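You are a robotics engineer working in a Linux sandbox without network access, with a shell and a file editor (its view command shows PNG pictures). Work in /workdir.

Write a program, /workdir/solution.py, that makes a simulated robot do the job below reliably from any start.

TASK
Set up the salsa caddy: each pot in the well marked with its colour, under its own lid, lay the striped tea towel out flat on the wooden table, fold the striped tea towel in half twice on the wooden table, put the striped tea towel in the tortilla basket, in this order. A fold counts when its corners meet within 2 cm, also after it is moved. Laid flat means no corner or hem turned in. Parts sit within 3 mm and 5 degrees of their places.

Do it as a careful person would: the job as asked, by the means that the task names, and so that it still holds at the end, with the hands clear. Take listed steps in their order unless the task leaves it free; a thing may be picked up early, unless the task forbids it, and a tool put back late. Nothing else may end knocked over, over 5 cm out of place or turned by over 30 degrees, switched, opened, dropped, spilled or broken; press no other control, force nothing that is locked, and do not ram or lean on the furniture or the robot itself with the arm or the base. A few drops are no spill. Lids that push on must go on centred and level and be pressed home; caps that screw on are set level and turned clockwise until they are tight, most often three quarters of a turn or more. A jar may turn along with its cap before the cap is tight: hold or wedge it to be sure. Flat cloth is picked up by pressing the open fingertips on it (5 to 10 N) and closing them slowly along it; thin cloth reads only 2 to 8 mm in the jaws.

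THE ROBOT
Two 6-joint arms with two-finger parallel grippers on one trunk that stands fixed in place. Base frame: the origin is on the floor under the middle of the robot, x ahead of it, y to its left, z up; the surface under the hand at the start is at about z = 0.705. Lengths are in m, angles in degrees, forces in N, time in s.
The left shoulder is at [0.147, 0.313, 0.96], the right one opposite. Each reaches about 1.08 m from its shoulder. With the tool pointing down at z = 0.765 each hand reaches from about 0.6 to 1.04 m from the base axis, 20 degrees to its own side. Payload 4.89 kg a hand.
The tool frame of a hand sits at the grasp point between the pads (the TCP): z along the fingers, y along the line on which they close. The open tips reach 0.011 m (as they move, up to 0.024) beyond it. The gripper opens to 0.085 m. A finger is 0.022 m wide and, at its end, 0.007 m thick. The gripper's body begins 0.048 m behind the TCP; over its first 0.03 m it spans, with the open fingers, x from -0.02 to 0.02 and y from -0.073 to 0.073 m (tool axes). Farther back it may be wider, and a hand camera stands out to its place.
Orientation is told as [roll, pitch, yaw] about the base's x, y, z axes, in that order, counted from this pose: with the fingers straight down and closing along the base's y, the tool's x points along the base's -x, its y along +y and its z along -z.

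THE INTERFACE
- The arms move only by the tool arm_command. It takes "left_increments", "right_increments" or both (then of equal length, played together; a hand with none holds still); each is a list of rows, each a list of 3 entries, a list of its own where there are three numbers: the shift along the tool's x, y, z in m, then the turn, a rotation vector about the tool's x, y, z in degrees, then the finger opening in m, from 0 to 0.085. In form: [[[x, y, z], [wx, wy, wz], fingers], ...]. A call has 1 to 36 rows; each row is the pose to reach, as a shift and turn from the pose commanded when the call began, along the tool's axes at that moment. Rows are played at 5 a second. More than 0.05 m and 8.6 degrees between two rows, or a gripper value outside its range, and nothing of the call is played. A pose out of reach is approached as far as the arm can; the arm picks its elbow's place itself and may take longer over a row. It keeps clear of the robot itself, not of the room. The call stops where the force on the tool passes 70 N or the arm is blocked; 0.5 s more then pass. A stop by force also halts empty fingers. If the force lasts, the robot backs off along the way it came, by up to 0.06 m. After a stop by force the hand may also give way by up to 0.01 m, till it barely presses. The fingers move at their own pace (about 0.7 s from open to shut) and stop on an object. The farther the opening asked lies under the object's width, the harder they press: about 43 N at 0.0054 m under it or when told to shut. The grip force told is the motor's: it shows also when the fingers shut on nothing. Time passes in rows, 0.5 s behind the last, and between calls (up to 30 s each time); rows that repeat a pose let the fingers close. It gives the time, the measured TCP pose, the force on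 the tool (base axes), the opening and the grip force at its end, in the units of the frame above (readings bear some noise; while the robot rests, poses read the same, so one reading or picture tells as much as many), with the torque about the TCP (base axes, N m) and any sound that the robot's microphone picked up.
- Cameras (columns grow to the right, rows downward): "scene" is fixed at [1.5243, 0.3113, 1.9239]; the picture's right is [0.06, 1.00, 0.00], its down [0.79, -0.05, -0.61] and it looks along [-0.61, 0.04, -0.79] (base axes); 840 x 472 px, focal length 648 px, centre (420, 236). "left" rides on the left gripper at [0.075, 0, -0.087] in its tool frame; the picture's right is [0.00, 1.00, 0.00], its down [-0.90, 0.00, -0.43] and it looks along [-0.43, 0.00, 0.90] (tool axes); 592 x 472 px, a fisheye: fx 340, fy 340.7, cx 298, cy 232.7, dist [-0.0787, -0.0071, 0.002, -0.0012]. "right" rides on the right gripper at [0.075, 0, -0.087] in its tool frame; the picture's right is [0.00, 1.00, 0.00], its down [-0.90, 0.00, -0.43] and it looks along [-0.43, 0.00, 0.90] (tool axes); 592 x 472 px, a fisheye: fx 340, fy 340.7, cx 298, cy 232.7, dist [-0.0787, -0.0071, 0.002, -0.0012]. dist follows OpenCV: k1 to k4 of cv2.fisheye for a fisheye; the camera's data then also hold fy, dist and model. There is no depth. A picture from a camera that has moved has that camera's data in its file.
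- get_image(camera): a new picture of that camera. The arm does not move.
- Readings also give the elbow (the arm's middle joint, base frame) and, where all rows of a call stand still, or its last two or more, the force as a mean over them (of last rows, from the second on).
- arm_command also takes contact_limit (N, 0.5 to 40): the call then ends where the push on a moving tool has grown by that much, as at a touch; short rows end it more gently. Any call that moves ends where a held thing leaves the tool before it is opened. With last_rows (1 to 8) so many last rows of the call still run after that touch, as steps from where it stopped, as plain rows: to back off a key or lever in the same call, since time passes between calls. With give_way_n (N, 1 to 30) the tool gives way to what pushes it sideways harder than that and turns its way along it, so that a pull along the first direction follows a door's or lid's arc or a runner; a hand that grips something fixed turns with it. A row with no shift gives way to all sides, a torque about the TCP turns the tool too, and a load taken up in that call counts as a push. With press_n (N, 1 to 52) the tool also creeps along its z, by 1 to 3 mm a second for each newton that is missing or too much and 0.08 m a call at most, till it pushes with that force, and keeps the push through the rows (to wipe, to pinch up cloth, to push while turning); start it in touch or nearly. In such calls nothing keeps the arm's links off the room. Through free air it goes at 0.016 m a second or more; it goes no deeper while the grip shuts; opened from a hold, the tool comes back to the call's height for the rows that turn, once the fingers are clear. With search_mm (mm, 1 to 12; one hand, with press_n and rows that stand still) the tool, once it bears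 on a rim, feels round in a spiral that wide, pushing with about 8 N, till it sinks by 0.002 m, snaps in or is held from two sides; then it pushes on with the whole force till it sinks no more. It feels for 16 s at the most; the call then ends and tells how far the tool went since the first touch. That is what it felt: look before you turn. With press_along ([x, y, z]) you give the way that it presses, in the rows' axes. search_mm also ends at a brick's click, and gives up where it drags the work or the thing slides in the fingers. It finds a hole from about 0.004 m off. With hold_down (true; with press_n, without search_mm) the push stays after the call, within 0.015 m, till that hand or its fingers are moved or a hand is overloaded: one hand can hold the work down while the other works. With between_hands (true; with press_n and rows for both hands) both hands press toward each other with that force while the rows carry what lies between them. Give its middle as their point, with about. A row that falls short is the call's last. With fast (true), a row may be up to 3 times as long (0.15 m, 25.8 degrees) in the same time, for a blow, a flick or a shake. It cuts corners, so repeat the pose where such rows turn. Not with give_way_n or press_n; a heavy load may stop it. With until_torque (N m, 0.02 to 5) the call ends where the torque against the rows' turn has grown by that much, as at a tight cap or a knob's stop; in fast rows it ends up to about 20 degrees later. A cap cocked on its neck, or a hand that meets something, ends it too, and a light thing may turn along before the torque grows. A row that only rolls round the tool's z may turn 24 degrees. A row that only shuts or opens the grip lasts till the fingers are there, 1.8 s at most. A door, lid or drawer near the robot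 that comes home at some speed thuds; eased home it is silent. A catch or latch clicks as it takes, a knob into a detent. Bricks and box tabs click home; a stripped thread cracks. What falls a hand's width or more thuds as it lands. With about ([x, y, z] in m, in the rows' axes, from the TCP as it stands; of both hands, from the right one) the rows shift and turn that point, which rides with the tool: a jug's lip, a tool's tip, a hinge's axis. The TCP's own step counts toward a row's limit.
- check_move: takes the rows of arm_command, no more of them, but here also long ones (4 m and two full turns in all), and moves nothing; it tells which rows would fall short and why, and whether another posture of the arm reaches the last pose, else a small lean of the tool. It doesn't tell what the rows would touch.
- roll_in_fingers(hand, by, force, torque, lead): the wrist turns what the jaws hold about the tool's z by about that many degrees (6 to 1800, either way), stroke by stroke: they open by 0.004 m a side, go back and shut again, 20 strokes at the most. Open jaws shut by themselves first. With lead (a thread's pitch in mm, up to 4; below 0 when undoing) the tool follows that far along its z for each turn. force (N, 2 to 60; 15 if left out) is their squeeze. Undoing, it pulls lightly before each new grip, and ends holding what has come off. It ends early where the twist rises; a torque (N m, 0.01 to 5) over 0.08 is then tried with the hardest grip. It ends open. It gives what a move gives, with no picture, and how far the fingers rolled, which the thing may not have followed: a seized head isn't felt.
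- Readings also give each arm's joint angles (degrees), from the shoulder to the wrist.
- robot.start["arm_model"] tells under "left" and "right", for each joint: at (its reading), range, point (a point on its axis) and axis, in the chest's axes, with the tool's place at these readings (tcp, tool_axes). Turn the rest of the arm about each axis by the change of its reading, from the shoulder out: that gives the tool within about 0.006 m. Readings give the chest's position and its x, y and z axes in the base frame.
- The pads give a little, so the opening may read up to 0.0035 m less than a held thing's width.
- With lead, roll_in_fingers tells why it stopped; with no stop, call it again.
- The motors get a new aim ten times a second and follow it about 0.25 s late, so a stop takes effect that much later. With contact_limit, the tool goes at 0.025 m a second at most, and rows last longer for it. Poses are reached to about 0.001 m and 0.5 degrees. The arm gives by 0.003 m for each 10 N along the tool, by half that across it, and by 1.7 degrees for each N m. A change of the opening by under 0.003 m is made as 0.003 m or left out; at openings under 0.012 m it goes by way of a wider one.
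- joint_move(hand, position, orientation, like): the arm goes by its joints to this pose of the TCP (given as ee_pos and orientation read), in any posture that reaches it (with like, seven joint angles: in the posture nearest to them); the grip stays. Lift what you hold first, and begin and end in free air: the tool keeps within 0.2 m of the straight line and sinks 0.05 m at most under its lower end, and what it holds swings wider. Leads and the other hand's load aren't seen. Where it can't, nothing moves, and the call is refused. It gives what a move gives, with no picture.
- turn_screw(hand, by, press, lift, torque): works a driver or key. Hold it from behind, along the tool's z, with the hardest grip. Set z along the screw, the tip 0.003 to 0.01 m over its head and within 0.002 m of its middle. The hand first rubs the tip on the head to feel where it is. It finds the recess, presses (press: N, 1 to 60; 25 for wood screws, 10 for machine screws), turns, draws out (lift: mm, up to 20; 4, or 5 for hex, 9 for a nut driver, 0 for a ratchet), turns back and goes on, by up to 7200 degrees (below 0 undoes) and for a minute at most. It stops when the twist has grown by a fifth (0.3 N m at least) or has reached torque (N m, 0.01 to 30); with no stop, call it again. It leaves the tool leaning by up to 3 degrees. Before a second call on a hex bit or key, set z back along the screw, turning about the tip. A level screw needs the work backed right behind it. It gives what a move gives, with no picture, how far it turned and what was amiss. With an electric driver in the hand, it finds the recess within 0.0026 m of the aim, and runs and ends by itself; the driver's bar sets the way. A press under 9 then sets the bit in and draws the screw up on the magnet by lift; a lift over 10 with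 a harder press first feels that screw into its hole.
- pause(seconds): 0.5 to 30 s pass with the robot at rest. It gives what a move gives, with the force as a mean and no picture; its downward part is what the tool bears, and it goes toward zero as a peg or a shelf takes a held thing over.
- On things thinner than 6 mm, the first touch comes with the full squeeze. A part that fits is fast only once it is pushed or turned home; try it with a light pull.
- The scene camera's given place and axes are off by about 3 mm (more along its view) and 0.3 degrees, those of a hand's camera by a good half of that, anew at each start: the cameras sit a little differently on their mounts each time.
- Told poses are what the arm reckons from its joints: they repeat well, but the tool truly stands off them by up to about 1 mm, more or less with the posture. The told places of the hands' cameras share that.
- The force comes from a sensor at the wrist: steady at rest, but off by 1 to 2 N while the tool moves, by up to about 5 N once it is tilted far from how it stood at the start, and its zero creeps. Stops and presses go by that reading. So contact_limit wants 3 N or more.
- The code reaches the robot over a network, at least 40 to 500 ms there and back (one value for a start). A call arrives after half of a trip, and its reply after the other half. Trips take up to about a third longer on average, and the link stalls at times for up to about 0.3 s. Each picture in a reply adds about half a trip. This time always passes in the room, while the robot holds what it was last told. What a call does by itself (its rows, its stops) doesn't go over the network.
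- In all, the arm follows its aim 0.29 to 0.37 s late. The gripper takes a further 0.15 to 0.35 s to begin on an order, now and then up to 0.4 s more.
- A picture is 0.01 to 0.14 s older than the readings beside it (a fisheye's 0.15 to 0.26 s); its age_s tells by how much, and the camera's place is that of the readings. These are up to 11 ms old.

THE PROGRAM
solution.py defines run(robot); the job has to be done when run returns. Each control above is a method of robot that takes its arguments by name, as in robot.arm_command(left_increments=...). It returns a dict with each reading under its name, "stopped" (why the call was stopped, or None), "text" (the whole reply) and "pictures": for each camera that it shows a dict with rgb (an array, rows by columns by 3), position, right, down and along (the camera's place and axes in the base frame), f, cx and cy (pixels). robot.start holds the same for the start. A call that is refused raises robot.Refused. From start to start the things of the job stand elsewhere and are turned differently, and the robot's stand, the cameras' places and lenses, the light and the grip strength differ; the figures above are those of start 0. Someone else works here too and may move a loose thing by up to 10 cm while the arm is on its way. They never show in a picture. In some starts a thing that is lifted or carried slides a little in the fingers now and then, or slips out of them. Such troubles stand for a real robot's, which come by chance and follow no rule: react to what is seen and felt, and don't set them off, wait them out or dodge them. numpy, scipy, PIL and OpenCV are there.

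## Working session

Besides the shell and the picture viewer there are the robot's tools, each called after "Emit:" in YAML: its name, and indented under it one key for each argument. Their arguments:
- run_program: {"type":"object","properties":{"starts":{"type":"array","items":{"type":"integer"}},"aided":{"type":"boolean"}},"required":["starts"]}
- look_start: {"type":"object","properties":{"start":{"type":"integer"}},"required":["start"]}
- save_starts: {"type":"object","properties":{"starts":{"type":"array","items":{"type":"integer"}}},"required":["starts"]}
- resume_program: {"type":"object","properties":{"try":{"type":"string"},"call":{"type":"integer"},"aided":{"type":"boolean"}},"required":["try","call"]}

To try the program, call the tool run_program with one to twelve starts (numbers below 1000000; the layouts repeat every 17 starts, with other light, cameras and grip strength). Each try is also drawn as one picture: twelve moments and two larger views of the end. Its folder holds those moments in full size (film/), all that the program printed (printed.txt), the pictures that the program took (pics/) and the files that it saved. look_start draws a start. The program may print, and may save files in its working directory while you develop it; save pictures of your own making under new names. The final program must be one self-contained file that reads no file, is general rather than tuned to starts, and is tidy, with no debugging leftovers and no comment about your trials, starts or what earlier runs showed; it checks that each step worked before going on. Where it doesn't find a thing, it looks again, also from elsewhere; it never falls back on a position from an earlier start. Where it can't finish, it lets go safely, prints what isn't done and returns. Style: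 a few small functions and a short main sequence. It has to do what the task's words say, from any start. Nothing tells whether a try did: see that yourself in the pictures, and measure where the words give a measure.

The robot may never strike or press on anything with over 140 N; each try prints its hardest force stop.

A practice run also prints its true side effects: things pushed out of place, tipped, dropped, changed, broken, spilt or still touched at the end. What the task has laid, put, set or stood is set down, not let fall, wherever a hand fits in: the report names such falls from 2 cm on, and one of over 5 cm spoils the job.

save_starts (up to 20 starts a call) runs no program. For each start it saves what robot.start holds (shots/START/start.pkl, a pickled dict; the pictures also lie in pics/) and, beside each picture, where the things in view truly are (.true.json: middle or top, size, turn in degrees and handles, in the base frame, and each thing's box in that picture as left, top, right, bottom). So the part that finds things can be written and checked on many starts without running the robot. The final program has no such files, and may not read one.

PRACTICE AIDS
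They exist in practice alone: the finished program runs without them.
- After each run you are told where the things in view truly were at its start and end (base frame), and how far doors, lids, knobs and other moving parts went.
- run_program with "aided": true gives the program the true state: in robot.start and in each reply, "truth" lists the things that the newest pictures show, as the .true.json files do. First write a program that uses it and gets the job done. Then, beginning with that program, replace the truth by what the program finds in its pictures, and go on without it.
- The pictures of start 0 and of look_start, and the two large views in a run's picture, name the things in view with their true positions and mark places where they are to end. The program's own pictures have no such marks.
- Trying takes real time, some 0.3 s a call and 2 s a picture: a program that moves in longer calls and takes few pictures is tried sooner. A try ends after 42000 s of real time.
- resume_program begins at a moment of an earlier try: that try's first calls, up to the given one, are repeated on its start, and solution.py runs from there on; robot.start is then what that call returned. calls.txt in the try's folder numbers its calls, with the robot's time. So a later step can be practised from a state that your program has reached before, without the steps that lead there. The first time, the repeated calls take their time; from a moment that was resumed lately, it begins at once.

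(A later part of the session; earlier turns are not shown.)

```bash
cd /workdir && cat src/30_ware.py src/40_salsa.py
```

```text
# ---------------------------------------------------------------- seeing the caddy, pots and lids

TABLE = 0.705
COLOURS = ('red', 'yellow', 'green')
CADDY_TOP, WELL_SPACING, LABEL_TO_WELL = TABLE + 0.024, 0.07, 0.0425
SEAT = {'pot': TABLE + 0.036, 'lid': TABLE + 0.068}                # height of the middle when in place
OUTER = {'pot': ((-0.024, 0.0265), (0.024, 0.027)),                 # rings: (height above the middle, radius)
         'seated pot': ((-0.012, 0.0267), (0.024, 0.027)),
         'lid': ((-0.0145, 0.0228), (-0.0078, 0.027), (-0.0068, 0.027), (0.0145, 0.0075)),
         'seated lid': ((-0.044, 0.0267), (-0.0068, 0.027), (0.0145, 0.0075))}
INNER = {'pot': ((0.024, 0.0235),), 'seated pot': ((0.024, 0.0235),), 'well': ((0.0, 0.0272),)}
AROUND = ray(np.arange(0, 360, 6)).T
Ware = namedtuple('Ware', 'kind colour middle axis')
Caddy = namedtuple('Caddy', 'wells across')


def tint(rgb, colour):
    """How strongly pixels show a colour; about 0 for wood and white, 0.3 and more for the glazes."""
    r, g, b = np.moveaxis(ndimage.gaussian_filter(rgb, (0.7, 0.7, 0)), -1, 0)
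    strength = {'red': r - g - 1.5 * np.abs(g - b), 'green': 1.3 * np.minimum(g - r, g - b),
                'yellow': g - b - np.maximum(0.8 * (r - g), 3 * (g - r))}[colour]
    return np.clip(strength / (np.maximum(r, g) + 12), 0, 0.4)


def label_score(strength):
    """Where a raster of 2 mm cells shows a label: coloured at both ends, plain for some way before it."""
    patch = cv2.blur(strength, (5, 7))
    before = np.maximum(np.roll(cv2.blur(strength, (25, 5)), 7, 0), 1.5 * np.roll(cv2.blur(strength, (25, 15)), 20, 0))
    ends = patch - np.maximum(before, 0.7 * np.roll(patch, -7, 0))
    return (np.roll(ends, 10, 1) + np.roll(ends, -10, 1)) / 2 - np.abs(np.roll(ends, 10, 1) - np.roll(ends, -10, 1)) / 4


def find_caddy(picture, near, half):
    """The middle of each colour's well and the direction from its label to it, from the row of labels."""
    grid, best = Grid.around((0, 0), half, 0.002), (0.135, None)
    for angle in range(-36, 37, 4):
        xy = near + grid.xy @ np.array([ray(angle), ray(angle + 90)])
        rgb, seen = sample(picture, np.dstack([xy, np.full(xy.shape[:2], CADDY_TOP)]))
        bars = [label_score(tint(rgb, colour) * seen) * np.roll(seen, 10, 0) for colour in COLOURS]
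        for places in permutations((-1, 0, 1)):
            score = np.cbrt(np.prod([np.roll(bar, -35 * place, 1).clip(0) for bar, place in zip(bars, places)], 0))
            if score.max() > best[0]:
                middle = xy[np.unravel_index(score.argmax(), score.shape)] + LABEL_TO_WELL * ray(angle)
                wells = middle + WELL_SPACING * np.outer(places, ray(angle + 90))
                best = score.max(), Caddy(dict(zip(COLOURS, wells)), ray(angle))
    return best[1]


def contour(picture, ware, rings):
    """For each direction, the farthest point that some of a thing's rings cover on the table's level."""
    circle = np.c_[AROUND, np.zeros(len(AROUND))] @ turn(lean_between(UP, ware.axis)).T
    points = onto_level(picture, np.vstack([ware.middle + height * ware.axis + radius * circle for height, radius in rings]), TABLE)
    return points[np.argmax(points @ AROUND.T, 0)]


def find_edges(picture, points, reach, colour=None):
    """Along each direction from a contour, where a colour (or else the dark) ends, and whether it does."""
    step = 0.5 * np.linalg.norm(at(points.mean(0), TABLE) - picture['position']) / picture['f']
    offsets = step * np.arange(-int(reach / step) - 6, int(reach / step) + 7)
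    xy = points[:, None] + offsets[:, None] * AROUND[:, None]
    rgb = sample(picture, np.dstack([xy, np.full(xy.shape[:2], TABLE)]))[0]
    if colour:
        strength = tint(rgb, colour)
        strength = np.clip((strength - np.median(strength[:, -1]) - 0.02) / 0.1, 0, 1)
        score = np.linalg.norm(rgb[:, 3:-7] - rgb[:, 7:-3], axis=-1) * (strength[:, :-10] - strength[:, 10:])
    else:
        score = 100 * np.log(rgb[:, 7:-3].sum(-1) / rgb[:, 3:-7].sum(-1))
    return xy[np.arange(len(xy)), 5 + score.argmax(1)], score.max(1) > 8


def fit(ware, picture, shift=(0.01, 0.01, 0.005), tilt=20.0, reaches=(0.014, 0.009, 0.005, 0.0025)):
    """The pose that suits a picture best, and the share of its contours that the picture confirms."""
    basis = turn(lean_between(UP, ware.axis))
    shapes = [(rings, colour) for rings, colour in ((OUTER.get(ware.kind), ware.colour), (INNER.get(ware.kind), None)) if rings]

    def posed(x):
        return ware._replace(middle=ware.middle + x[:3] * shift, axis=basis @ turn([x[3] * tilt, x[4] * tilt, 0]) @ UP)

    def misses(x):
        return np.concatenate([np.sum((xy - contour(picture, posed(x), rings)) * AROUND, 1)[found]
                               for (rings, _), (xy, found) in zip(shapes, edges)])

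    x = np.zeros(5)
    for reach in reaches:
        edges = [find_edges(picture, contour(picture, posed(x), rings), reach, colour) for rings, colour in shapes]
        x = least_squares(lambda y: np.r_[np.arctan(misses(y - 1) * 3 / reach), y - 1], x + 1, max_nfev=15, xtol=1e-3).x - 1
    return posed(x), np.sum(np.abs(misses(x)) < 0.0012) / len(AROUND) / len(shapes)


def hollow(brightness):
    dark, bright = np.percentile(brightness, (5, 85))
    return dark < 0.65 * bright


def fit_resting(ware, picture):
    """Like fit, but a thing counts as upright unless a tilt suits the picture clearly better."""
    upright, tilted = fit(ware, picture, tilt=0), fit(ware, picture)
    return tilted if tilted[1] > upright[1] + 0.04 else upright


def find_ware(picture, near, half, kind, colour, caddy):
    """The pot or lid of a colour about a place, or None."""
    grid, z = Grid.around(near, half, 0.002), TABLE + {'pot': 0.031, 'lid': 0.022}[kind]
    rgb, seen = sample(picture, grid.points(z))
    strength = tint(rgb, colour) * seen
    label = grid.xy - onto_level(picture, at(caddy.wells[colour] - LABEL_TO_WELL * caddy.across, CADDY_TOP), z)
    strength[(np.abs(label @ caddy.across) < 0.012) & (np.linalg.norm(label, axis=-1) < 0.03)] = 0
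    score = grid.blur(strength, 0.013) - grid.blur(np.minimum(strength, 0.2), 0.05)
    found = [(None, 0.5)]
    for _ in range(3):
        if score.max() < 0.1:
            break
        distance = np.linalg.norm(grid.xy - grid.xy[np.unravel_index(score.argmax(), score.shape)], axis=-1)
        body = biggest((distance < 0.055) & (strength > 0.6 * np.percentile(strength[distance < 0.02], 70)), distance < 0.02)
        if hollow(rgb.max(-1)[body]) == (kind == 'pot'):
            middle = at(grid.xy[body].mean(0), z)
            raised = at(onto_level(picture, middle, SEAT[kind]), SEAT[kind])
            on_caddy = min(np.linalg.norm(raised[:2] - well) for well in caddy.wells.values()) < 0.025
            found.append(fit_resting(Ware(kind, colour, raised if on_caddy else middle, UP), picture))
        score[(distance < 0.04) | body] = 0
    return max(found, key=lambda pair: pair[1])[0]


def shown_in_place(picture, caddy, kind, colour):
    """Whether a picture shows the open pot, or the pot under its lid, in the well of its colour."""
    seat = at(caddy.wells[colour], SEAT[kind])
    ware, share = fit(Ware('seated ' + kind, colour, seat, UP), picture, (0.004, 0.004, 0.004), 0, (0.009, 0.005, 0.003))
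    top = at(ware.middle, SEAT['lid'] - 0.008) + np.arange(0.01, 0.026, 0.001)[:, None, None] * np.c_[AROUND, 0 * AROUND[:, 0]]
    print('   shown', kind, colour, r3(ware.middle - seat), r3(share, 2), hollow(sample(picture, top)[0].max(-1)))
    return (share > 0.42 and np.linalg.norm(ware.middle[:2] - seat[:2]) < 0.006
            and hollow(sample(picture, top)[0].max(-1)) == (kind == 'pot'))


# ---------------------------------------------------------------- setting up the caddy

Grip = namedtuple('Grip', 'height before shut width carry foot')
GRIPS = {'pot': Grip(height=0.021, before=OPEN, shut=0.048, width=0.0535, carry=TABLE + 0.125, foot=0.012),
         'lid': Grip(height=0.026, before=0.05, shut=0.008, width=0.016, carry=TABLE + 0.135, foot=0.0065)}
SPOTS = ((0, 0), (0.12, 0), (0, -0.2), (0, 0.2), (-0.12, 0), (0.25, -0.15), (0.25, 0.15))


class Salsa:
    """The left hand puts the pots into their wells and the lids onto their pots."""

    def __init__(self, arms):
        self.arms, self.caddy, self.seated, self.origin = arms, None, set(), None

    def move(self, *way, **options):
        return self.arms.move({'left': way}, **options)

    def look(self, xy, z=TABLE + 0.345):
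        self.move(To(at(xy + (0.095, 0), z), 0))
        return self.arms.picture('left')

    def survey(self):
        """Find the caddy afresh; gives the picture."""
        near = np.mean(list(self.caddy.wells.values()), 0) if self.caddy else np.array([0.48, 0.58])
        for spot in SPOTS:
            picture = self.look(near + spot)
            self.caddy = find_caddy(picture, near + spot, 0.26)
            if self.caddy:
                middle = np.mean(list(self.caddy.wells.values()), 0)
                return picture if np.linalg.norm(middle - near - spot) < 0.04 else self.survey()
        raise GiveUp('the salsa caddy is not to be seen')

    def search(self, picture, kind, colour, attempt):
        """Find a loose pot or lid, and the yaw that keeps the fingers farthest from the other things."""
        near = np.mean(list(self.caddy.wells.values()), 0)
        for spot in np.roll(SPOTS, -(attempt // 2), 0):
            picture = self.look(near + spot) if any(spot) else picture
            ware = find_ware(picture, near + spot + (0.1, 0), 0.3, kind, colour, self.caddy)
            if ware:
                others = [find_ware(picture, ware.middle, 0.14, 'pot', other, self.caddy) for other in COLOURS
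                          if (kind, colour) != ('pot', other)]
                return ware, free_yaw(ware, [other.middle[:2] for other in others if other])
        raise GiveUp(f'the {colour} {kind} is not to be seen')

    def look_closely(self, ware, yaw):
        """The thing as it stands now; where it glares, it is looked at from another side."""
        for side in (yaw, yaw - np.copysign(90, yaw)):
            self.move(To(at(ware.middle, ware.middle[2] + 0.125), side, OPEN))
            found = find_ware(self.arms.picture('left'), ware.middle, 0.07, ware.kind, ware.colour, self.caddy)
            if found:
                return found
        return None

    def pick(self, ware, yaw):
        """Look closely, take the thing along its axis and lift it; tells whether it is held."""
        grip = GRIPS[ware.kind]
        ware = self.look_closely(ware, yaw)
        if not ware:
            return False
        self.origin = grasp = ware.middle + grip.height * ware.axis
        self.move(To(grasp + 0.045 * ware.axis, yaw, grip.before, lean_between(UP, ware.axis)))
        if not self.move(self.arms.toward('left', grasp), step=0.005, contact_limit=6):
            self.move(To(opening=grip.shut))
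        if abs(self.arms.opening('left') - grip.width) > 0.004 or self.arms.aim['left'].opening > grip.width:
            self.withdraw(grip.before)
            return False
        return not self.move(self.arms.above('left', 0.02), To(at(grasp, grip.carry)), step=0.03)

    def withdraw(self, opening):
        self.move(To(opening=opening))
        self.move(self.arms.above('left', 0.07), To(opening=OPEN))

    def aim(self, kind, colour):
        """See the held thing and its place in one picture; gives the waypoint that would seat it."""
        arms, grip = self.arms, GRIPS[kind]
        yaw = heading(self.caddy.across) + np.copysign(90, arms.aim['left'].yaw)
        well = self.caddy.wells[colour]
        if self.move(To(at(well + 0.075 * ray(yaw), grip.carry), yaw), step=0.03):
            return None
        picture, tcp = arms.picture('left'), arms.position('left')
        held, _ = fit(Ware(kind, colour, tcp - grip.height * UP, UP), picture, (0.004, 0.004, 0.005), 8, (0.02, 0.012, 0.007, 0.004))
        place = Ware('well', None, at(well, CADDY_TOP), UP) if kind == 'pot' else Ware('seated pot', colour, at(well, SEAT['pot']), UP)
        seen, share = fit(place, picture, (0.005, 0.005, 0.005), 0, (0.012, 0.008, 0.005, 0.003))
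        print('   aim', r3(held.middle - tcp, 4), r3(held.axis), r3(seen.middle - place.middle, 4), r3(share, 2))
        if share < 0.65:
            return None
        lean = lean_between(held.axis, UP) * (held.axis[2] < np.cos(np.radians(2)))
        return To(at(well, SEAT[kind]) + seen.middle - place.middle - turn(lean) @ (held.middle - tcp), yaw, None, lean)

    def insert(self, goal, kind):
        """Lower the held thing and press it home; where it lands on the rim, step away from the point that bears."""
        arms, foot, seat = self.arms, GRIPS[kind].foot, goal.position
        self.move(goal._replace(position=at(seat, arms.position('left')[2])), goal._replace(position=seat + (foot + 0.005) * UP), step=0.025)
        for _ in range(8):
            self.move(arms.toward('left', seat - 0.005 * UP), step=0.002, contact_limit=4)
            touch, force, moment = arms.position('left'), arms.force('left'), arms.moment('left')
            self.move(arms.above('left', -0.003), To())
            push, torque = arms.force('left') - force, arms.moment('left') - moment
            print('   insert', r3(touch - goal.position, 4), r3(push, 1), r3(torque))
            if not self.holds(kind):
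                return False
            if touch[2] - seat[2] < foot / 2 - 0.0002 and push[2] > 2:
                return True
            if push[2] > 2:
                seat = at(touch - 0.0008 * unit(np.cross(UP, torque) - 0.045 * push * (1, 1, 0)), seat[2])
                self.move(arms.above('left', 0.006), arms.toward('left', at(seat, touch[2] + 0.002)), step=0.006)
        self.move(To(at(seat, GRIPS[kind].carry)))
        return False

    def holds(self, kind):
        return abs(self.arms.opening('left') - GRIPS[kind].width) < 0.004

    def place(self, kind, colour):
        """Seat the held thing, or else set it back where it stood."""
        for attempt in range(4):
            if attempt:
                self.survey()
            goal = self.aim(kind, colour)
            if goal and self.holds(kind) and self.insert(goal, kind):
                self.seated.add((kind, colour))
                break
            if not self.holds(kind):
                break
        else:
            self.move(To(at(self.origin, GRIPS[kind].carry)))
            self.move(To(self.origin - 0.012 * UP), step=0.005, contact_limit=4)
        self.withdraw(GRIPS[kind].width + 0.016)

    def set_up(self):
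        attempts = Counter()
        while True:
            picture = self.survey()
            for colour in COLOURS:
                kind = 'lid' if ('lid', colour) in self.seated else 'pot'
                if (kind, colour) in self.seated and not shown_in_place(picture, self.caddy, kind, colour):
                    self.seated.discard((kind, colour))
            missing = [thing for thing in product(SEAT, COLOURS) if thing not in self.seated]
            print('MISSING', missing)
            if not missing:
                return
            kind, colour = missing[0]
            if attempts[kind, colour] == 7:
                raise GiveUp(f'the {colour} {kind} does not go into its place')
            if self.pick(*self.search(picture, kind, colour, attempts[kind, colour])):
                self.place(kind, colour)
            attempts[kind, colour] += 1


def free_yaw(ware, obstacles):
    """The yaw at which the open fingers keep clear of obstacles and close along the thing's tilt, if any."""
    def merit(yaw):
        fingers = ware.middle[:2] + np.outer((0.048, -0.048), ray(yaw + 90))
        room = min([0.06] + [np.linalg.norm(fingers - xy, axis=1).min() for xy in obstacles])
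        return room + 0.03 * abs(ware.axis[:2] @ ray(yaw + 90)) - 0.00001 * abs(yaw)
    return max(range(-90, 91, 15), key=merit)
```

```bash
cd /workdir && for f in dev/x.py dev/e20.py dev/e27.py dev/e29.py dev/e31.py dev/e32.py dev/log.py dev/cfg.py dev/full.py build.py; do echo "#### $f"; cat $f; done
```

```text
#### dev/x.py

# helpers for resumed experiments
colour_gains = lambda picture: np.ones(3)
def begin(robot):
    robot.start.setdefault('pictures', {}); [robot.start['pictures'].setdefault(h, None) for h in SIDE]
    robot = Logged(robot); arms = Arms(robot)
    if not robot.things('wooden table') or not robot.things('striped tea towel'): robot.get_image(camera='left')
    tx, ty, _ = (robot.things('wooden table') or [{'top': (.686, -.136, 0)}])[0]['top']
    t = Towel(arms, Caddy({'red': np.array([tx - .346 + .14, ty + .256 + .33])}, ray(0)))
    for b in robot.things('tortilla basket'):
        if 'top' in b: t.basket = Box(np.array(b['top'][:2]), b['yaw'] + 90, BASKET)
    return robot, arms, t
def own(robot): return np.array(robot.things('striped tea towel')[0]['own_corners'])
def say(robot, arms, what):
    c = own(robot); V = lambda i, j: np.round(1000 * (c[i] - c[j])).astype(int).tolist(); D = lambda i, j: round(1000 * np.linalg.norm(c[i] - c[j]))
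    pairs = [(i, j) for i in range(4) for j in range(i) if D(i, j) < 130]
    builtins.print(f'#{robot.n}', what, 'w', arms.opening('left'), arms.opening('right'), 'z', np.round(1000 * c[:, 2] - 705).astype(int).tolist(), ' '.join(f'{i}{j}:{V(i, j)}'.replace(' ', '') for i, j in pairs))
def pair(middle, angle, half, z=None, lean=0):
    return {hand: To((lambda xy: xy if z is None else at(xy, z))(np.add(middle, side * half * ray(angle))), angle, None, side * lean * at(ray(angle + 90), 0)) for hand, side in SIDE.items()}
def ways(*pairs): return {hand: [p[hand] for p in pairs] for hand in SIDE}
def land(robot, t, middle, angle, half, length, x, lean=0, push=0.035):
    arms, high = t.arms, TOUCH + length + 0.035
    t.carry(ways(pair(middle, angle, half, high, lean)), 0.025); say(robot, arms, 'hang')
    back = (max(t.edge - 0.05, 0.3), t.y)
    t.carry(ways(*[pair(middle + (back - middle) * k / 4, angle + (90 - angle) * k / 4, half, high, lean) for k in range(1, 5)], pair(back, 90, half, TOUCH + 0.07, lean)), 0.025); say(robot, arms, 'beyond')
    t.carry(ways(pair((t.edge + 0.03, t.y), 90, half, TOUCH + 0.03, lean), pair((t.edge + x - 0.025, t.y), 90, half, TOUCH + 0.025, lean), pair((t.edge + x, t.y), 90, half, TOUCH + 0.008, lean)), 0.02); say(robot, arms, 'drawn')
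    arms.move({hand: [To(opening=0.02)] for hand in SIDE})
    arms.move(ways(pair((t.edge + x + push, t.y), 90, half, TOUCH + 0.008, lean)), step=0.012)
    t.rise(); say(robot, arms, 'released')
def nip(robot, t, hand, xy, yaw, force, opening, rows=1, lean=None, until=0.012):
    arms = t.arms; M = lambda *w, **k: arms.move({hand: list(w)}, **k)
    M(*[To(at(xy, TOUCH + r), yaw, opening, lean) for r in (0.08, 0.02)])
    M(arms.above(hand, -0.03), step=0.005, contact_limit=4)
    M(*[To()] * (2 + int(force > 12) * 4), press_n=force); z = arms.position(hand)[2]; f = arms.force(hand)[2]
    M(*[To(opening=o) for o in np.linspace(opening, until, rows + 1)[1:]], press_n=force); w = arms.opening(hand); f2 = arms.force(hand)[2]
    M(arms.above(hand, 0.003 + 0.0003 * max(force - 8, 0))._replace(opening=0))
    M(arms.above(hand, 0.04), step=0.015)
    say(robot, arms, f'F{force} o{opening} rows{rows} z{z} f{f},{f2} w{w}')
def unnip(t, hand, opening):
    arms = t.arms; M = lambda *w, **k: arms.move({hand: list(w)}, **k)
    M(arms.above(hand, -0.04), step=0.015); M(To(), To(opening=opening), To(), press_n=3); M(arms.above(hand, 0.06))
def tilted(middle, half, rise, lean, tilt, opening=None):
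    return {h: w._replace(opening=opening, lean=Rotation.from_matrix(turn([0, tilt, 0]) @ turn(w.lean)).as_rotvec(degrees=True)) for h, w in pair(middle, 90, half, TOUCH + rise, lean).items()}
def draw(robot, t, half, x, lean, tilt=35, y=None):
    arms = t.arms; y = t.y if y is None else y
    t.carry(ways(tilted((t.edge + 0.03, t.y), half, 0.03, lean, 0), tilted((t.edge + x - 0.025, y), half, 0.025, lean, tilt), tilted((t.edge + x, y), half, 0.009, lean, tilt)), 0.02); say(robot, arms, 'drawn')
    arms.move({hand: [To(opening=0.018)] for hand in SIDE}); say(robot, arms, 'opened')
    arms.move(ways(tilted((t.edge + x + 0.04, y), half, 0.035, lean, tilt)), step=0.015)
    t.rise(); say(robot, arms, f"released top {robot.things('striped tea towel')[0]['top_z']}")
#### dev/e20.py
def run(robot):
    robot, arms, t = begin(robot)
    c = own(robot)[:, :2]; near, far = sorted([(c[0] + c[1]) / 2, (c[2] + c[3]) / 2], key=lambda p: p[0])
    middle, angle, half = (near + far) / 2, heading(far - near), np.linalg.norm(far - near) / 2 - 0.017
    t.pinch(pair(middle, angle, half)); say(robot, arms, 'pinched')
    land(robot, t, middle, angle, half, LONG / 2, 0.245)
    t.look()
#### dev/e27.py
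def run(robot):
    robot, arms, t = begin(robot)
    c = own(robot)[:, :2]; a, b = (c[0] + c[1]) / 2, (c[2] + c[3]) / 2
    way = ray(heading(b - a) - 90); hem = (a + b) / 2; angle = heading(way); side = at(ray(angle + 90), 0)
    R = lambda *w, **k: arms.move({'right': list(w)}, **k)
    L = lambda *w, **k: arms.move({'left': list(w)}, **k)
    B = lambda f, **k: arms.move({h: f(h) for h in SIDE}, **k)
    arms.move({'right': [To(at(hem + 0.014 * way, TOUCH + r), angle, 0.05, -20 * side) for r in (0.1, 0.02)],
               'left': [To(at(hem + (LONG / 2 - 0.024) * way, TOUCH + r), angle, 0.05, 20 * side) for r in (0.14, 0.02)]})
    B(lambda h: [arms.above(h, -0.03)], step=0.005, contact_limit=4)
    B(lambda h: [To(), To()], press_n=6); z = arms.position('right')[2]
    B(lambda h: [To(opening=0.012)], press_n=6); say(robot, arms, 'gathered'); arms.picture('right')
    B(lambda h: [arms.above(h, 0.003)._replace(opening=0)])
    B(lambda h: [arms.above(h, 0.012)]); say(robot, arms, 'raised'); arms.picture('right')
    R(To(opening=0.04)); say(robot, arms, 'opened'); arms.picture('right')
    R(arms.toward('right', at(arms.aim['right'].position, z + 0.004))); arms.picture('right')
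    R(To(opening=0)); R(arms.above('right', 0.015)); say(robot, arms, 'regrasped'); arms.picture('right')
    middle = hem + (LONG / 2 - 0.01) / 2 * way; t.holding = set(SIDE)
    land(robot, t, middle, angle, (LONG / 2 - 0.038) / 2, WIDE / 2, 0.2, 20)
    t.look()
#### dev/e29.py
def run(robot):
    robot, arms, t = begin(robot)
    for h in SIDE: arms.aim[h] = arms.aim[h]._replace(opening=0)
    l, r = arms.position('left')[:2], arms.position('right')[:2]; t.holding = set(SIDE)
    draw(robot, t, np.linalg.norm(l - r) / 2, 0.23, 20, y=t.basket.middle[1])
    t.look()
    arms.move({'right': [To(at((t.edge + 0.15, t.y - 0.16), TABLE + 0.07), 90, OPEN, np.array([45, 0, 0]))]}); arms.picture('right')
#### dev/e31.py
def basket_at(robot): return [b['centre'] for b in robot.things('tortilla basket') if 'centre' in b]
def side_view(arms, x, y): arms.move({'right': [To(at((x, y), TABLE + 0.2), 90, OPEN, np.array([45, 0, 0])), To(at((x, y), TABLE + 0.07), 90, OPEN, np.array([45, 0, 0]))]}); arms.picture('right')
def run(robot):
    robot, arms, t = begin(robot)
    for h in SIDE: arms.aim[h] = arms.aim[h]._replace(opening=0)
    l, r = arms.position('left')[:2], arms.position('right')[:2]; t.holding = set(SIDE); half = np.linalg.norm(l - r) / 2; b = t.basket; y = b.middle[1]; x = t.edge + 0.21
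    t.carry(ways(tilted((t.edge + 0.03, t.y), half, 0.03, 20, 0), tilted((x - 0.025, y), half, 0.025, 20, 0), tilted((x, y), half, 0.007, 20, 0)), 0.02); say(robot, arms, 'drawn')
    arms.move({hand: [To(opening=0.025)] for hand in SIDE})
    t.rise(); say(robot, arms, f"released top {robot.things('striped tea towel')[0]['top_z']}")
    arms.move({'left': [To(at((x, y), TOUCH + 0.09), 90, 0.05)]})
    side_view(arms, x - 0.03, y - 0.19)
    L = lambda *w, **k: arms.move({'left': list(w)}, **k)
    L(To(at((x + 0.012, y), TOUCH + 0.008), 90), step=0.02); arms.picture('right')
    L(To(at((x - 0.002, y), TOUCH + 0.009), 90, 0)); say(robot, arms, 'closed'); arms.picture('right')
    t.holding = {'left'}
    t.carry({'left': [arms.above('left', 0.2)]}, 0.02); say(robot, arms, 'hang'); arms.picture('right')
    P = lambda d, rise, tilt: To(at(b.middle + (d, 0), TOUCH + rise), 90, None, np.array([0, -tilt, 0]))
    t.carry({'left': [P(0.15, 0.21, 35), P(0.15, 0.12, 35)], 'right': [arms.above('right', 0.2), t.aside('right')]}, 0.025); say(robot, arms, f'beyond {basket_at(robot)}')
    t.carry({'left': [P(0.07, 0.09, 35), P(-0.02, 0.04, 35)]}, 0.02); say(robot, arms, f'down {basket_at(robot)}')
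    t.carry({'left': [P(-0.06, 0.03, 35), P(-0.075, 0.014, 35)]}, 0.015); say(robot, arms, f'in {basket_at(robot)}')
    L(To(opening=0.018)); L(P(-0.095, 0.05, 35))
    t.rise(); say(robot, arms, f'released {basket_at(robot)}')
    t.look_in_basket()
#### dev/e32.py
def basket_at(robot): return [b['centre'] for b in robot.things('tortilla basket') if 'centre' in b]
def run(robot):
    robot, arms, t = begin(robot)
    arms.aim['left'] = arms.aim['left']._replace(opening=0); b = Box(np.array([.824, .185]), 0, BASKET)
    L = lambda *w, **k: arms.move({'left': list(w)}, **k)
    t.holding = {'left'}
    P = lambda d, rise, tilt: To(at(b.middle + (d, 0), TOUCH + rise), 90, None, np.array([0, -tilt, 0]))
    t.carry({'left': [P(-0.16, 0.085, 0)]}, 0.02); say(robot, arms, f'before {basket_at(robot)}'); arms.picture('right')
    t.carry({'left': [P(-0.07, 0.09, 0)]}, 0.02); say(robot, arms, f'over {basket_at(robot)}'); arms.picture('right')
    t.carry({'left': [P(0.02, 0.045, 15)]}, 0.02); say(robot, arms, f'down {basket_at(robot)}')
    t.carry({'left': [P(0.055, 0.03, 25), P(0.068, 0.022, 27)]}, 0.015); say(robot, arms, f'in {basket_at(robot)}')
    L(To(opening=0.02)); L(P(0.068, 0.06, 27))
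    t.rise(); say(robot, arms, f"released {basket_at(robot)} top {robot.things('striped tea towel')[0]['top_z']}")
    arms.move({'right': [arms.above('right', 0.2)]})
    t.look_in_basket()
#### dev/log.py


import builtins, os, time
START = int(os.getcwd().split('start')[-1].split('_')[0]) if 'start' in os.getcwd().split('/')[-1] else -1
def print(*a):
    with open('log.txt', 'a') as f: builtins.print(*a, file=f)
def r3(v, n=3): return np.round(np.asarray(v, float), n).tolist()
LIMIT = 3600
class TimeUp(Exception): pass
class Logged:
    def __init__(s, r): s.r = r; s.start = r.start; s.Refused = r.Refused; s.truth = {}; s.n = 0; s.last = None; s.t0 = time.time(); s.keep(r.start)
    def keep(s, r):
        if 'truth' in r: s.truth = r['truth']
    def things(s, n): return [t for t in s.truth if t['name'] == n]
    def tell(s):
        for t in s.things('striped tea towel'):
            line = f"   TOWEL {t['own_corners']} open {t['lies_open']} top {t['top_z']}".replace(', ', ',')
            if line != s.last: print(line); s.last = line
    def __getattr__(s, name):
        def call(**k):
            if time.time() - s.t0 > LIMIT: raise TimeUp
            r = getattr(s.r, name)(**k); s.n += 1; s.keep(r)
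            if name == 'get_image':
                print(f"#{s.n} PIC {k['camera']}")
                if 'truth' in r:
                    import json; json.dump(r['truth'], open(f'truth{s.n:03d}.json', 'w'))
            else:
                for h in SIDE:
                    if h + '_increments' in k or name != 'arm_command':
                        o = {a: b for a, b in k.items() if 'incr' not in a}
                        print(f"#{s.n} t={r['t']:.0f}/{time.time()-s.t0:.0f} {h[0]} {r[h+'_ee_pos']} o={r[h+'_orientation']} F={r[h+'_ft_force']} w={r[h+'_opening']} g={r[h+'_grasp_force']} {o or ''} {(r['stopped'] or '')[:150]}".replace(', ', ','))
            s.text = r.get('text'); s.tell()
            return r
        return call
#### dev/cfg.py

LIMIT = 6600
TOWEL_ONLY = lambda s: s % 2 == 1
#### dev/full.py

# dev wrapper: logs every call, reports truth at the checks; TOWEL_ONLY starts skip the pots
_run = run
def towel_truth(robot): return (robot.things('striped tea towel') or [None])[0]
def gaps(robot):
    t = towel_truth(robot)
    if not t: return None
    c = np.array(t['own_corners']); d = lambda i, j: round(1000 * np.linalg.norm(c[i] - c[j]))
    return [d(0, 3), d(1, 2), d(0, 1), d(2, 3), d(0, 2), d(1, 3)]
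def run(robot):
    global print
    robot = Logged(robot); plain = print
    def print(*a):
        plain(*a)
        if a and a[0] in ('FOLDED', 'FOLDED stow'):
            g = gaps(robot); plain('   GAPS', g)
            if g: builtins.print(f"#{robot.n} {str(a[1])[5:8] if a[0] == 'FOLDED' else 'stow'} {max(g[:2]) if a[1] == 'fold_lengthwise' else max(g)}", end='; ')
        if a and str(a[0]).startswith(('Stopped', 'The job')): builtins.print(*a)
    if TOWEL_ONLY(START): Salsa.set_up = Salsa.survey
    try: _run(robot)
    except TimeUp: builtins.print('TIME UP at', robot.n)
#### build.py
import sys,glob
files=[f for f in sorted(glob.glob('src/*.py'))]+sys.argv[1:]
open('solution.py','w').write(''.join(open(f).read() for f in files))
compile(open('solution.py').read(),'solution.py','exec')
```

```bash
cd /workdir && for f in mock.py dev/reach.py t20.py t21.py t22.py seq.py v.py m.py dev/logs.py; do echo "#### $f"; cat $f; done; ls runs | tail -40
```

```text
#### mock.py
"""smoke test: python3 mock.py START  (kinematic mock; pictures are the start's)"""
import pickle,json,sys,os,runpy,numpy as np
from scipy.spatial.transform import Rotation as Rot
sys.path.insert(0,'/workdir/dev'); import kin
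n=int(sys.argv[1]); S=pickle.load(open(f'/workdir/shots/{n}/start.pkl','rb')); T=json.load(open(f'/workdir/shots/{n}/pics/000_scene.true.json'))['things']
D=np.diag([-1.,1,-1])
class R:
    class Refused(Exception): pass
    def __init__(s):
        s.start=dict(S,truth=T); s.t=0; s.p={h:(np.array(S[h+'_ee_pos']),kin.ori(*S[h+'_orientation']),.085) for h in('left','right')}; s.q={h:None for h in s.p}
    def reply(s):
        r=dict(t=s.t,stopped=None,text='',truth=T)
        for h,(p,A,g) in s.p.items():
            r.update({h+'_ee_pos':p.round(4).tolist(),h+'_orientation':Rot.from_matrix(A@D).as_euler('xyz',degrees=True).round(1).tolist(),h+'_ft_force':[0,0,0],h+'_mean force':[0,0,0],h+'_moment':[0,0,0],h+'_opening':round(max(g,.002),4),h+'_grasp_force':0})
        return r
    def arm_command(s,**k):
        L={len(v) for a,v in k.items() if 'incr' in a}; assert len(L)==1 and 1<=min(L)<=36,L
        json.dumps(k)
        for h in s.p:
            if h+'_increments' in k:
                p0,A0,_=s.p[h]; a,B=np.zeros(3),np.eye(3)
                for i,(d,w,g) in enumerate(k[h+'_increments']):
                    if i%8==7: s.q[h]=kin.ik(h,p0+A0@a,A0@B,s.q[h])[0]
                    W=Rot.from_rotvec(w,degrees=True).as_matrix(); assert np.linalg.norm(d-a)<=.05 and np.degrees(Rot.from_matrix(B.T@W).magnitude())<=8.6 and 0<=g<=.085,(d,a,w,g); a,B=np.array(d),W
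                s.p[h]=(p0+A0@a,A0@B,g); s.q[h],e=kin.ik(h,s.p[h][0],s.p[h][1],s.q[h])
                if e>.002: print('UNREACHABLE',h,s.p[h][0].round(3),round(e,3),s.q[h].round())
        s.t+=.2*min(L)+.5; return s.reply()
    def pause(s,seconds): s.t+=seconds; return s.reply()
    def get_image(s,camera): return dict(pictures={camera:S['pictures'][camera]},truth=T,text='',stopped=None)
os.makedirs(f'/tmp/mock_start{n}',exist_ok=True); os.chdir(f'/tmp/mock_start{n}'); open('log.txt','w')
r=R(); runpy.run_path('/workdir/solution.py')['run'](r); print('ok, t',round(r.t))
#### dev/reach.py

def run(robot):
    arms = Arms(robot)
    class Fake:
        def __init__(s, ex, yc, w, l): s.c = np.array([ex + .16, yc]); s.w, s.l = w, l; s.area = 1; s.points = s.c[None]
        def box(s): return Box(s.c, 0, np.array([s.w, s.l]))
        def toward_orange_hem(s): return np.zeros(2)
        def stripes(s, xy): return 90
        def halving_line(s, a, inset): return s.c + np.outer((-1, 1), ray(a)) * ((s.l if a > 45 else s.w) / 2 - inset)
        def pinch_spot(s, p, angles, m): return p + .02 * unit(s.c - p), angles[0]
        def tips(s): return [Tip(s.c + d, -unit(d), 0, 0, 1, .2) for d in ((.14, .2), (-.14, -.2), (.14, -.2), (-.14, .2))]
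    global Cloth
    for ex, yc in ((.336, .12), (.336, .27), (.486, .12), (.486, .27)):
        print('layout', ex, yc)
        t = Towel(arms, Caddy({'red': np.array([ex + .14, yc + .33])}, ray(0))); t.basket = Box(np.array([ex + .52, yc + .07]), 0, BASKET)
        f = Fake(ex, yc, WIDE, LONG); Cloth = lambda *a: f
        def go(name, *a):
            print('  ', name)
            try: t.look(); getattr(t, name)(*a)
            except Lost: print('   lost'); t.put_down()
        for k in (0, 2, 4, 6): go('open_up', f, k)
        for side in (1, -1): go('lay_by_hem', Hem(f.c + (side * .13, -.19), f.c + (side * .13, .19), side))
        for c in corners_of(f.box()): go('stroke_out', f, c)
        go('fold_lengthwise', f); f.w /= 2; go('fold_across', f); f.l /= 2; go('stow', f)
        t.look_in_basket(); f.c = t.basket.middle; print('   fetch'); t.fetch(f)
        for h in (['left'], ['right'], SIDE): t.holding = set(h); t.put_down()
def r3(v, n=3): return ''
#### t20.py
"""sheet of flat / fold1 / fold2 / stow pictures: python3 t20.py RUN starts"""
from v import *
run=sys.argv[1]; ims=[]
for s in sys.argv[2:]:
    E=events(run,s); ex,yc=room(run,s); last=None; row=[]; look=None
    for i,(l,p,n) in enumerate(E):
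        if p: last=(p,n)
        if l.startswith('LOOK'): look=last
        if l.startswith('FOLDED'):
            if 'lengthwise' in l:
                if row: ims+=row+[0*row[0]]*(4-len(row))
                row=[top(look[0],truth(run,s,look[1]),ex,yc,f'{s}#{look[1]}',mask=False,X=(-.02,.34),Y=.25)]
            st='stow' in l
            row.append(top(last[0],truth(run,s,last[1]),ex+.33*st,yc+.07*st,f'{s}#{last[1]}',mask=False,X=(-.02,.34),Y=.25))
    if row: ims+=row+[0*row[0]]*(4-len(row))
sheet(ims,8)
#### t21.py
"""per fold: openings and corner gaps after each call"""
import sys; sys.path.insert(0,"dev")
from logs import *
import sys
run=sys.argv[1]; what=sys.argv[2]
for s in sys.argv[3:]:
    E=events(run,s)
    for i,(l,p,n) in enumerate(E):
        if l.startswith('FOLDED') and what in l:
            j=i-1
            while not ("'contact_limit': 4" in E[j][0]): j-=1
            n0=E[j][2]; out={}; c=None; cur=n0
            for l2,_,n2 in E[:i]:
                if n2: cur=n2
                if 'TOWEL' in l2: c=np.array(json.loads(l2.split('TOWEL ')[1].split(' open')[0]))
                if cur>=n0:
                    d=out.setdefault(cur,{}); d['c']=c
                    m=re.search(r' ([lr]) \[.*w=([\d.]+)',l2)
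                    if m: d[m[1]]=float(m[2])
            D=lambda c,a,b: round(1000*np.linalg.norm(c[a]-c[b]))
            w=out[n0+5]; print(s,n0,'w',w.get('l'),w.get('r'),end=' | ')
            for k in range(n0+4,n0+12):
                if k in out:
                    c=out[k]['c']; print('%d:'%(k-n0),D(c,0,3),D(c,1,2),*((D(c,0,1),D(c,2,3)) if what!='length' else ()),end=' | ')
            print()
#### t22.py
"""transitions of the flatten loop with the true state: python3 t22.py RUN starts"""
import sys; sys.path.insert(0,'dev')
from logs import *
run=sys.argv[1]; rows=[]
def state(c):
    d=lambda i,j: np.linalg.norm(c[i,:2]-c[j,:2])
    return round(1000*max(abs(d(0,1)-.434),abs(d(2,3)-.434),abs(d(0,3)-.311),abs(d(1,2)-.311),abs(d(0,2)-.534),abs(d(1,3)-.534)))
for s in sys.argv[2:]:
    prev=None; act=None; lost=''
    for l,p,n in events(run,s):
        if n: cur=n
        if 'TOWEL' in l: c=np.array(json.loads(l.split('TOWEL ')[1].split(' open')[0])); op=float(l.split(' open ')[1].split()[0])
        if l.startswith('DO'): act=l[3:]
        if l.startswith('LOST'): lost='LOST'
        if l.startswith('LOOK'):
            now=(op,state(c))
            if prev and act: rows.append((act,prev,now,lost,s,cur))
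            prev,act,lost=now,None,''
from itertools import groupby
key=lambda r:(r[0],r[1][0]>.85)
for k,g in groupby(sorted(rows,key=key),key):
    print(k,' '.join(f'{r[4]}#{r[5]}:{r[1][0] if not k[1] else r[1][1]}>{r[2][0] if r[2][0]<.85 else r[2][1]}{r[3]}' for r in g))
#### seq.py
import sys,re
run=sys.argv[1]
for s in sys.argv[2:]:
    out=[]; op=None; n=0
    for l in open(f'runs/{run}_start{s}/log.txt'):
        m=re.match(r'#(\d+)',l); n=int(m[1]) if m else n
        if 'TOWEL' in l: op=l.split('open ')[1].split()[0]
        if l.startswith('LOOK'): out.append(f"| #{n} {op} u{float(l.split()[2][:-1]):.1f}")
        elif l.startswith('DO'): out.append(''.join(l.split()[1:]))
        elif 'SPAN' in l: out.append(l.split()[1][1:4])
        elif l.startswith('FOLDED'): out.append('F'+l.split()[1][5:8])
        elif 'GAPS' in l: out.append(l.strip()[5:].replace(' ',''))
        elif l.startswith(('LOST',)): out.append(l.strip())
    print(s,' '.join(out))
#### v.py
"""python3 v.py run start [first [last]] -> viz/a.png: top-down views of all pictures with mask, truth corners"""
import sys,glob; sys.path.insert(0,'dev')
from logs import *
exec(''.join(open(f).read() for f in sorted(glob.glob('src/*.py')))); r3=lambda *a:0; print_=print; print=lambda *a:0
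import functools,os
_load=load
@functools.lru_cache(None)
def _gains(d,cam): return colour_gains(_load(f'{d}/000_{cam}.png')) if os.path.exists(f'{d}/000_{cam}.png') else np.ones(3)
def load(p): return balanced(_load(p),_gains(os.path.dirname(p),p[:-4].split('_')[-1]))
def top(png,T,ex,yc,label,mask=True,cell=.002,X=(-.02,.42),Y=.33):
    p=load(png); g=Grid((ex+X[0],ex+X[1]-1e-4),(yc-Y,yc+Y-1e-4),cell)
    im=np.ascontiguousarray(np.uint8((sample(p,g.points(TABLE+.002))[0]-1).clip(0,255))[...,::-1]); px=lambda q:tuple(int(round(a)) for a in ((np.array(q[:2])-g.origin)/g.cell)[::-1])
    if mask:
        c=Cloth(p,Grid((ex,ex+.36),(yc-.28,yc+.28),.002))
        for q in c.grid.border(c.mask): cv2.circle(im,px(q),0,(255,0,0))
        if c.area>.003:
            for h in c.long_hems()[:1]: cv2.line(im,px(h.right),px(h.left),(255,0,255),1)
            for k in c.tips():
                if k.flaw<2.5: cv2.putText(im,f'{k.flaw:.1f}',px(k.point+.03*k.inward+(0,-.012)),0,.35,(0,0,0))
    for t in T:
        if 'towel' in t['name']:
            for k,q in enumerate(t['own_corners']): cv2.putText(im,str(k),px(q),0,.35,(0,90,0)); cv2.circle(im,px(q),1,(0,255,0),-1)
            label+=f" {t['lies_open']}"
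    cv2.putText(im,label,(2,11),0,.4,(0,255,255)); return im
def sheet(ims,cols):
    ims=ims+[0*ims[0]]*(-len(ims)%cols); cv2.imwrite('viz/a.png',np.vstack([np.hstack(ims[i:i+cols]) for i in range(0,len(ims),cols)]))
def room(run,s):
    t=[t for t in json.load(open(f'shots/{int(s)%17}/pics/000_scene.true.json'))['things'] if t['name']=='wooden table'][0]['top']; return t[0]-.35,t[1]+.256
def marked(run,s,lo,hi,**k):
    E=events(run,s); ex,yc=room(run,s); out=[]
    for i,(l,p,n) in enumerate(E):
        if p and lo<=n<=hi and load(p)['position'][0]<ex+.3:
            im=top(p,truth(run,s,n),ex,yc,f'{s}#{n}',**k); X=k.get('X',(-.02,.42)); Y=k.get('Y',.33); c=k.get('cell',.002)
            for l2,p2,n2 in E[i+1:]:
                if p2: break
                if "'contact_limit': 4" in l2:
                    q=pos(l2)[:2]; yaw=json.loads(re.search(r'o=(\[.*?\])',l2)[1])[2]
                    cv2.line(im,*[tuple(int(a) for a in ((q+d*.0235*ray(yaw+90)-(ex+X[0],yc-Y))/c)[::-1]) for d in (1,-1)],(0,0,0),2)
                if l2.startswith('LOST'): cv2.putText(im,'LOST',(2,24),0,.4,(0,0,255))
            out.append(im)
    return out
if __name__=='__main__':
    run=sys.argv[1]; ims=[]
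    for a in sys.argv[2:]:
        s,lo,hi=(list(map(int,a.split(':')))+[12,999][len(a.split(':'))-1:])[:3]
        ims+=marked(run,s,lo,hi,X=(-.02,.38),Y=.28)
    sheet(ims,7)
#### m.py
import sys,cv2,numpy as np,glob
# m.py out cols height files...
out,cols,h=sys.argv[1],int(sys.argv[2]),int(sys.argv[3])
ims=[]
for f in sys.argv[4:]:
    a=cv2.imread(f); a=cv2.resize(a,(int(a.shape[1]*h/a.shape[0]),h),interpolation=cv2.INTER_AREA)
    p=f.split('/'); cv2.putText(a,(p[1].split('_')[-1][5:]+':' if p[0]=='runs' else '')+p[-1][:-4],(4,14),0,.45,(0,255,255),1); ims.append(a)
rows=[np.hstack(ims[i:i+cols]) for i in range(0,len(ims),cols)]
w=max(r.shape[1] for r in rows)
cv2.imwrite(out,np.vstack([np.pad(r,((0,0),(0,w-r.shape[1]),(0,0))) for r in rows]))
#### dev/logs.py
import glob,re,json,sys,numpy as np
sys.path.insert(0,'/workdir/dev')
from cam import load
def events(run,s):
    """[(line, picture path or None, call number)]"""
    d=f'/workdir/runs/{run}_start{s}'; P=iter(f for f in sorted(glob.glob(d+'/pics/*.png')) if '/000_' not in f); out=[]
    for l in open(d+'/log.txt'):
        m=re.match(r'#(\d+)',l); out.append((l.rstrip(),next(P) if ' PIC ' in l else None,m and int(m[1])))
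    return out
def pos(l): return np.array(json.loads(re.search(r' [lr] (\[.*?\])',l)[1]))
def truth(run,s,n): return json.load(open(f'/workdir/runs/{run}_start{s}/truth{n:03d}.json'))
013_start37
013_start38
013_start39
013_start40
013_start41
013_start43
013_start46
013_start47
013_start49
014_start41
017_start50
017_start51
017_start52
017_start53
017_start54
017_start55
017_start56
017_start57
017_start58
017_start59
017_start60
017_start61
018_start55
019_start57
020_start39
021_start39
022_start39
023_start39
024_start39
025_start39
026_start39
027_start39
028_start39
029_start39
030_start39
031_start39
032_start39
033_start39
034_start39
035_start39
```

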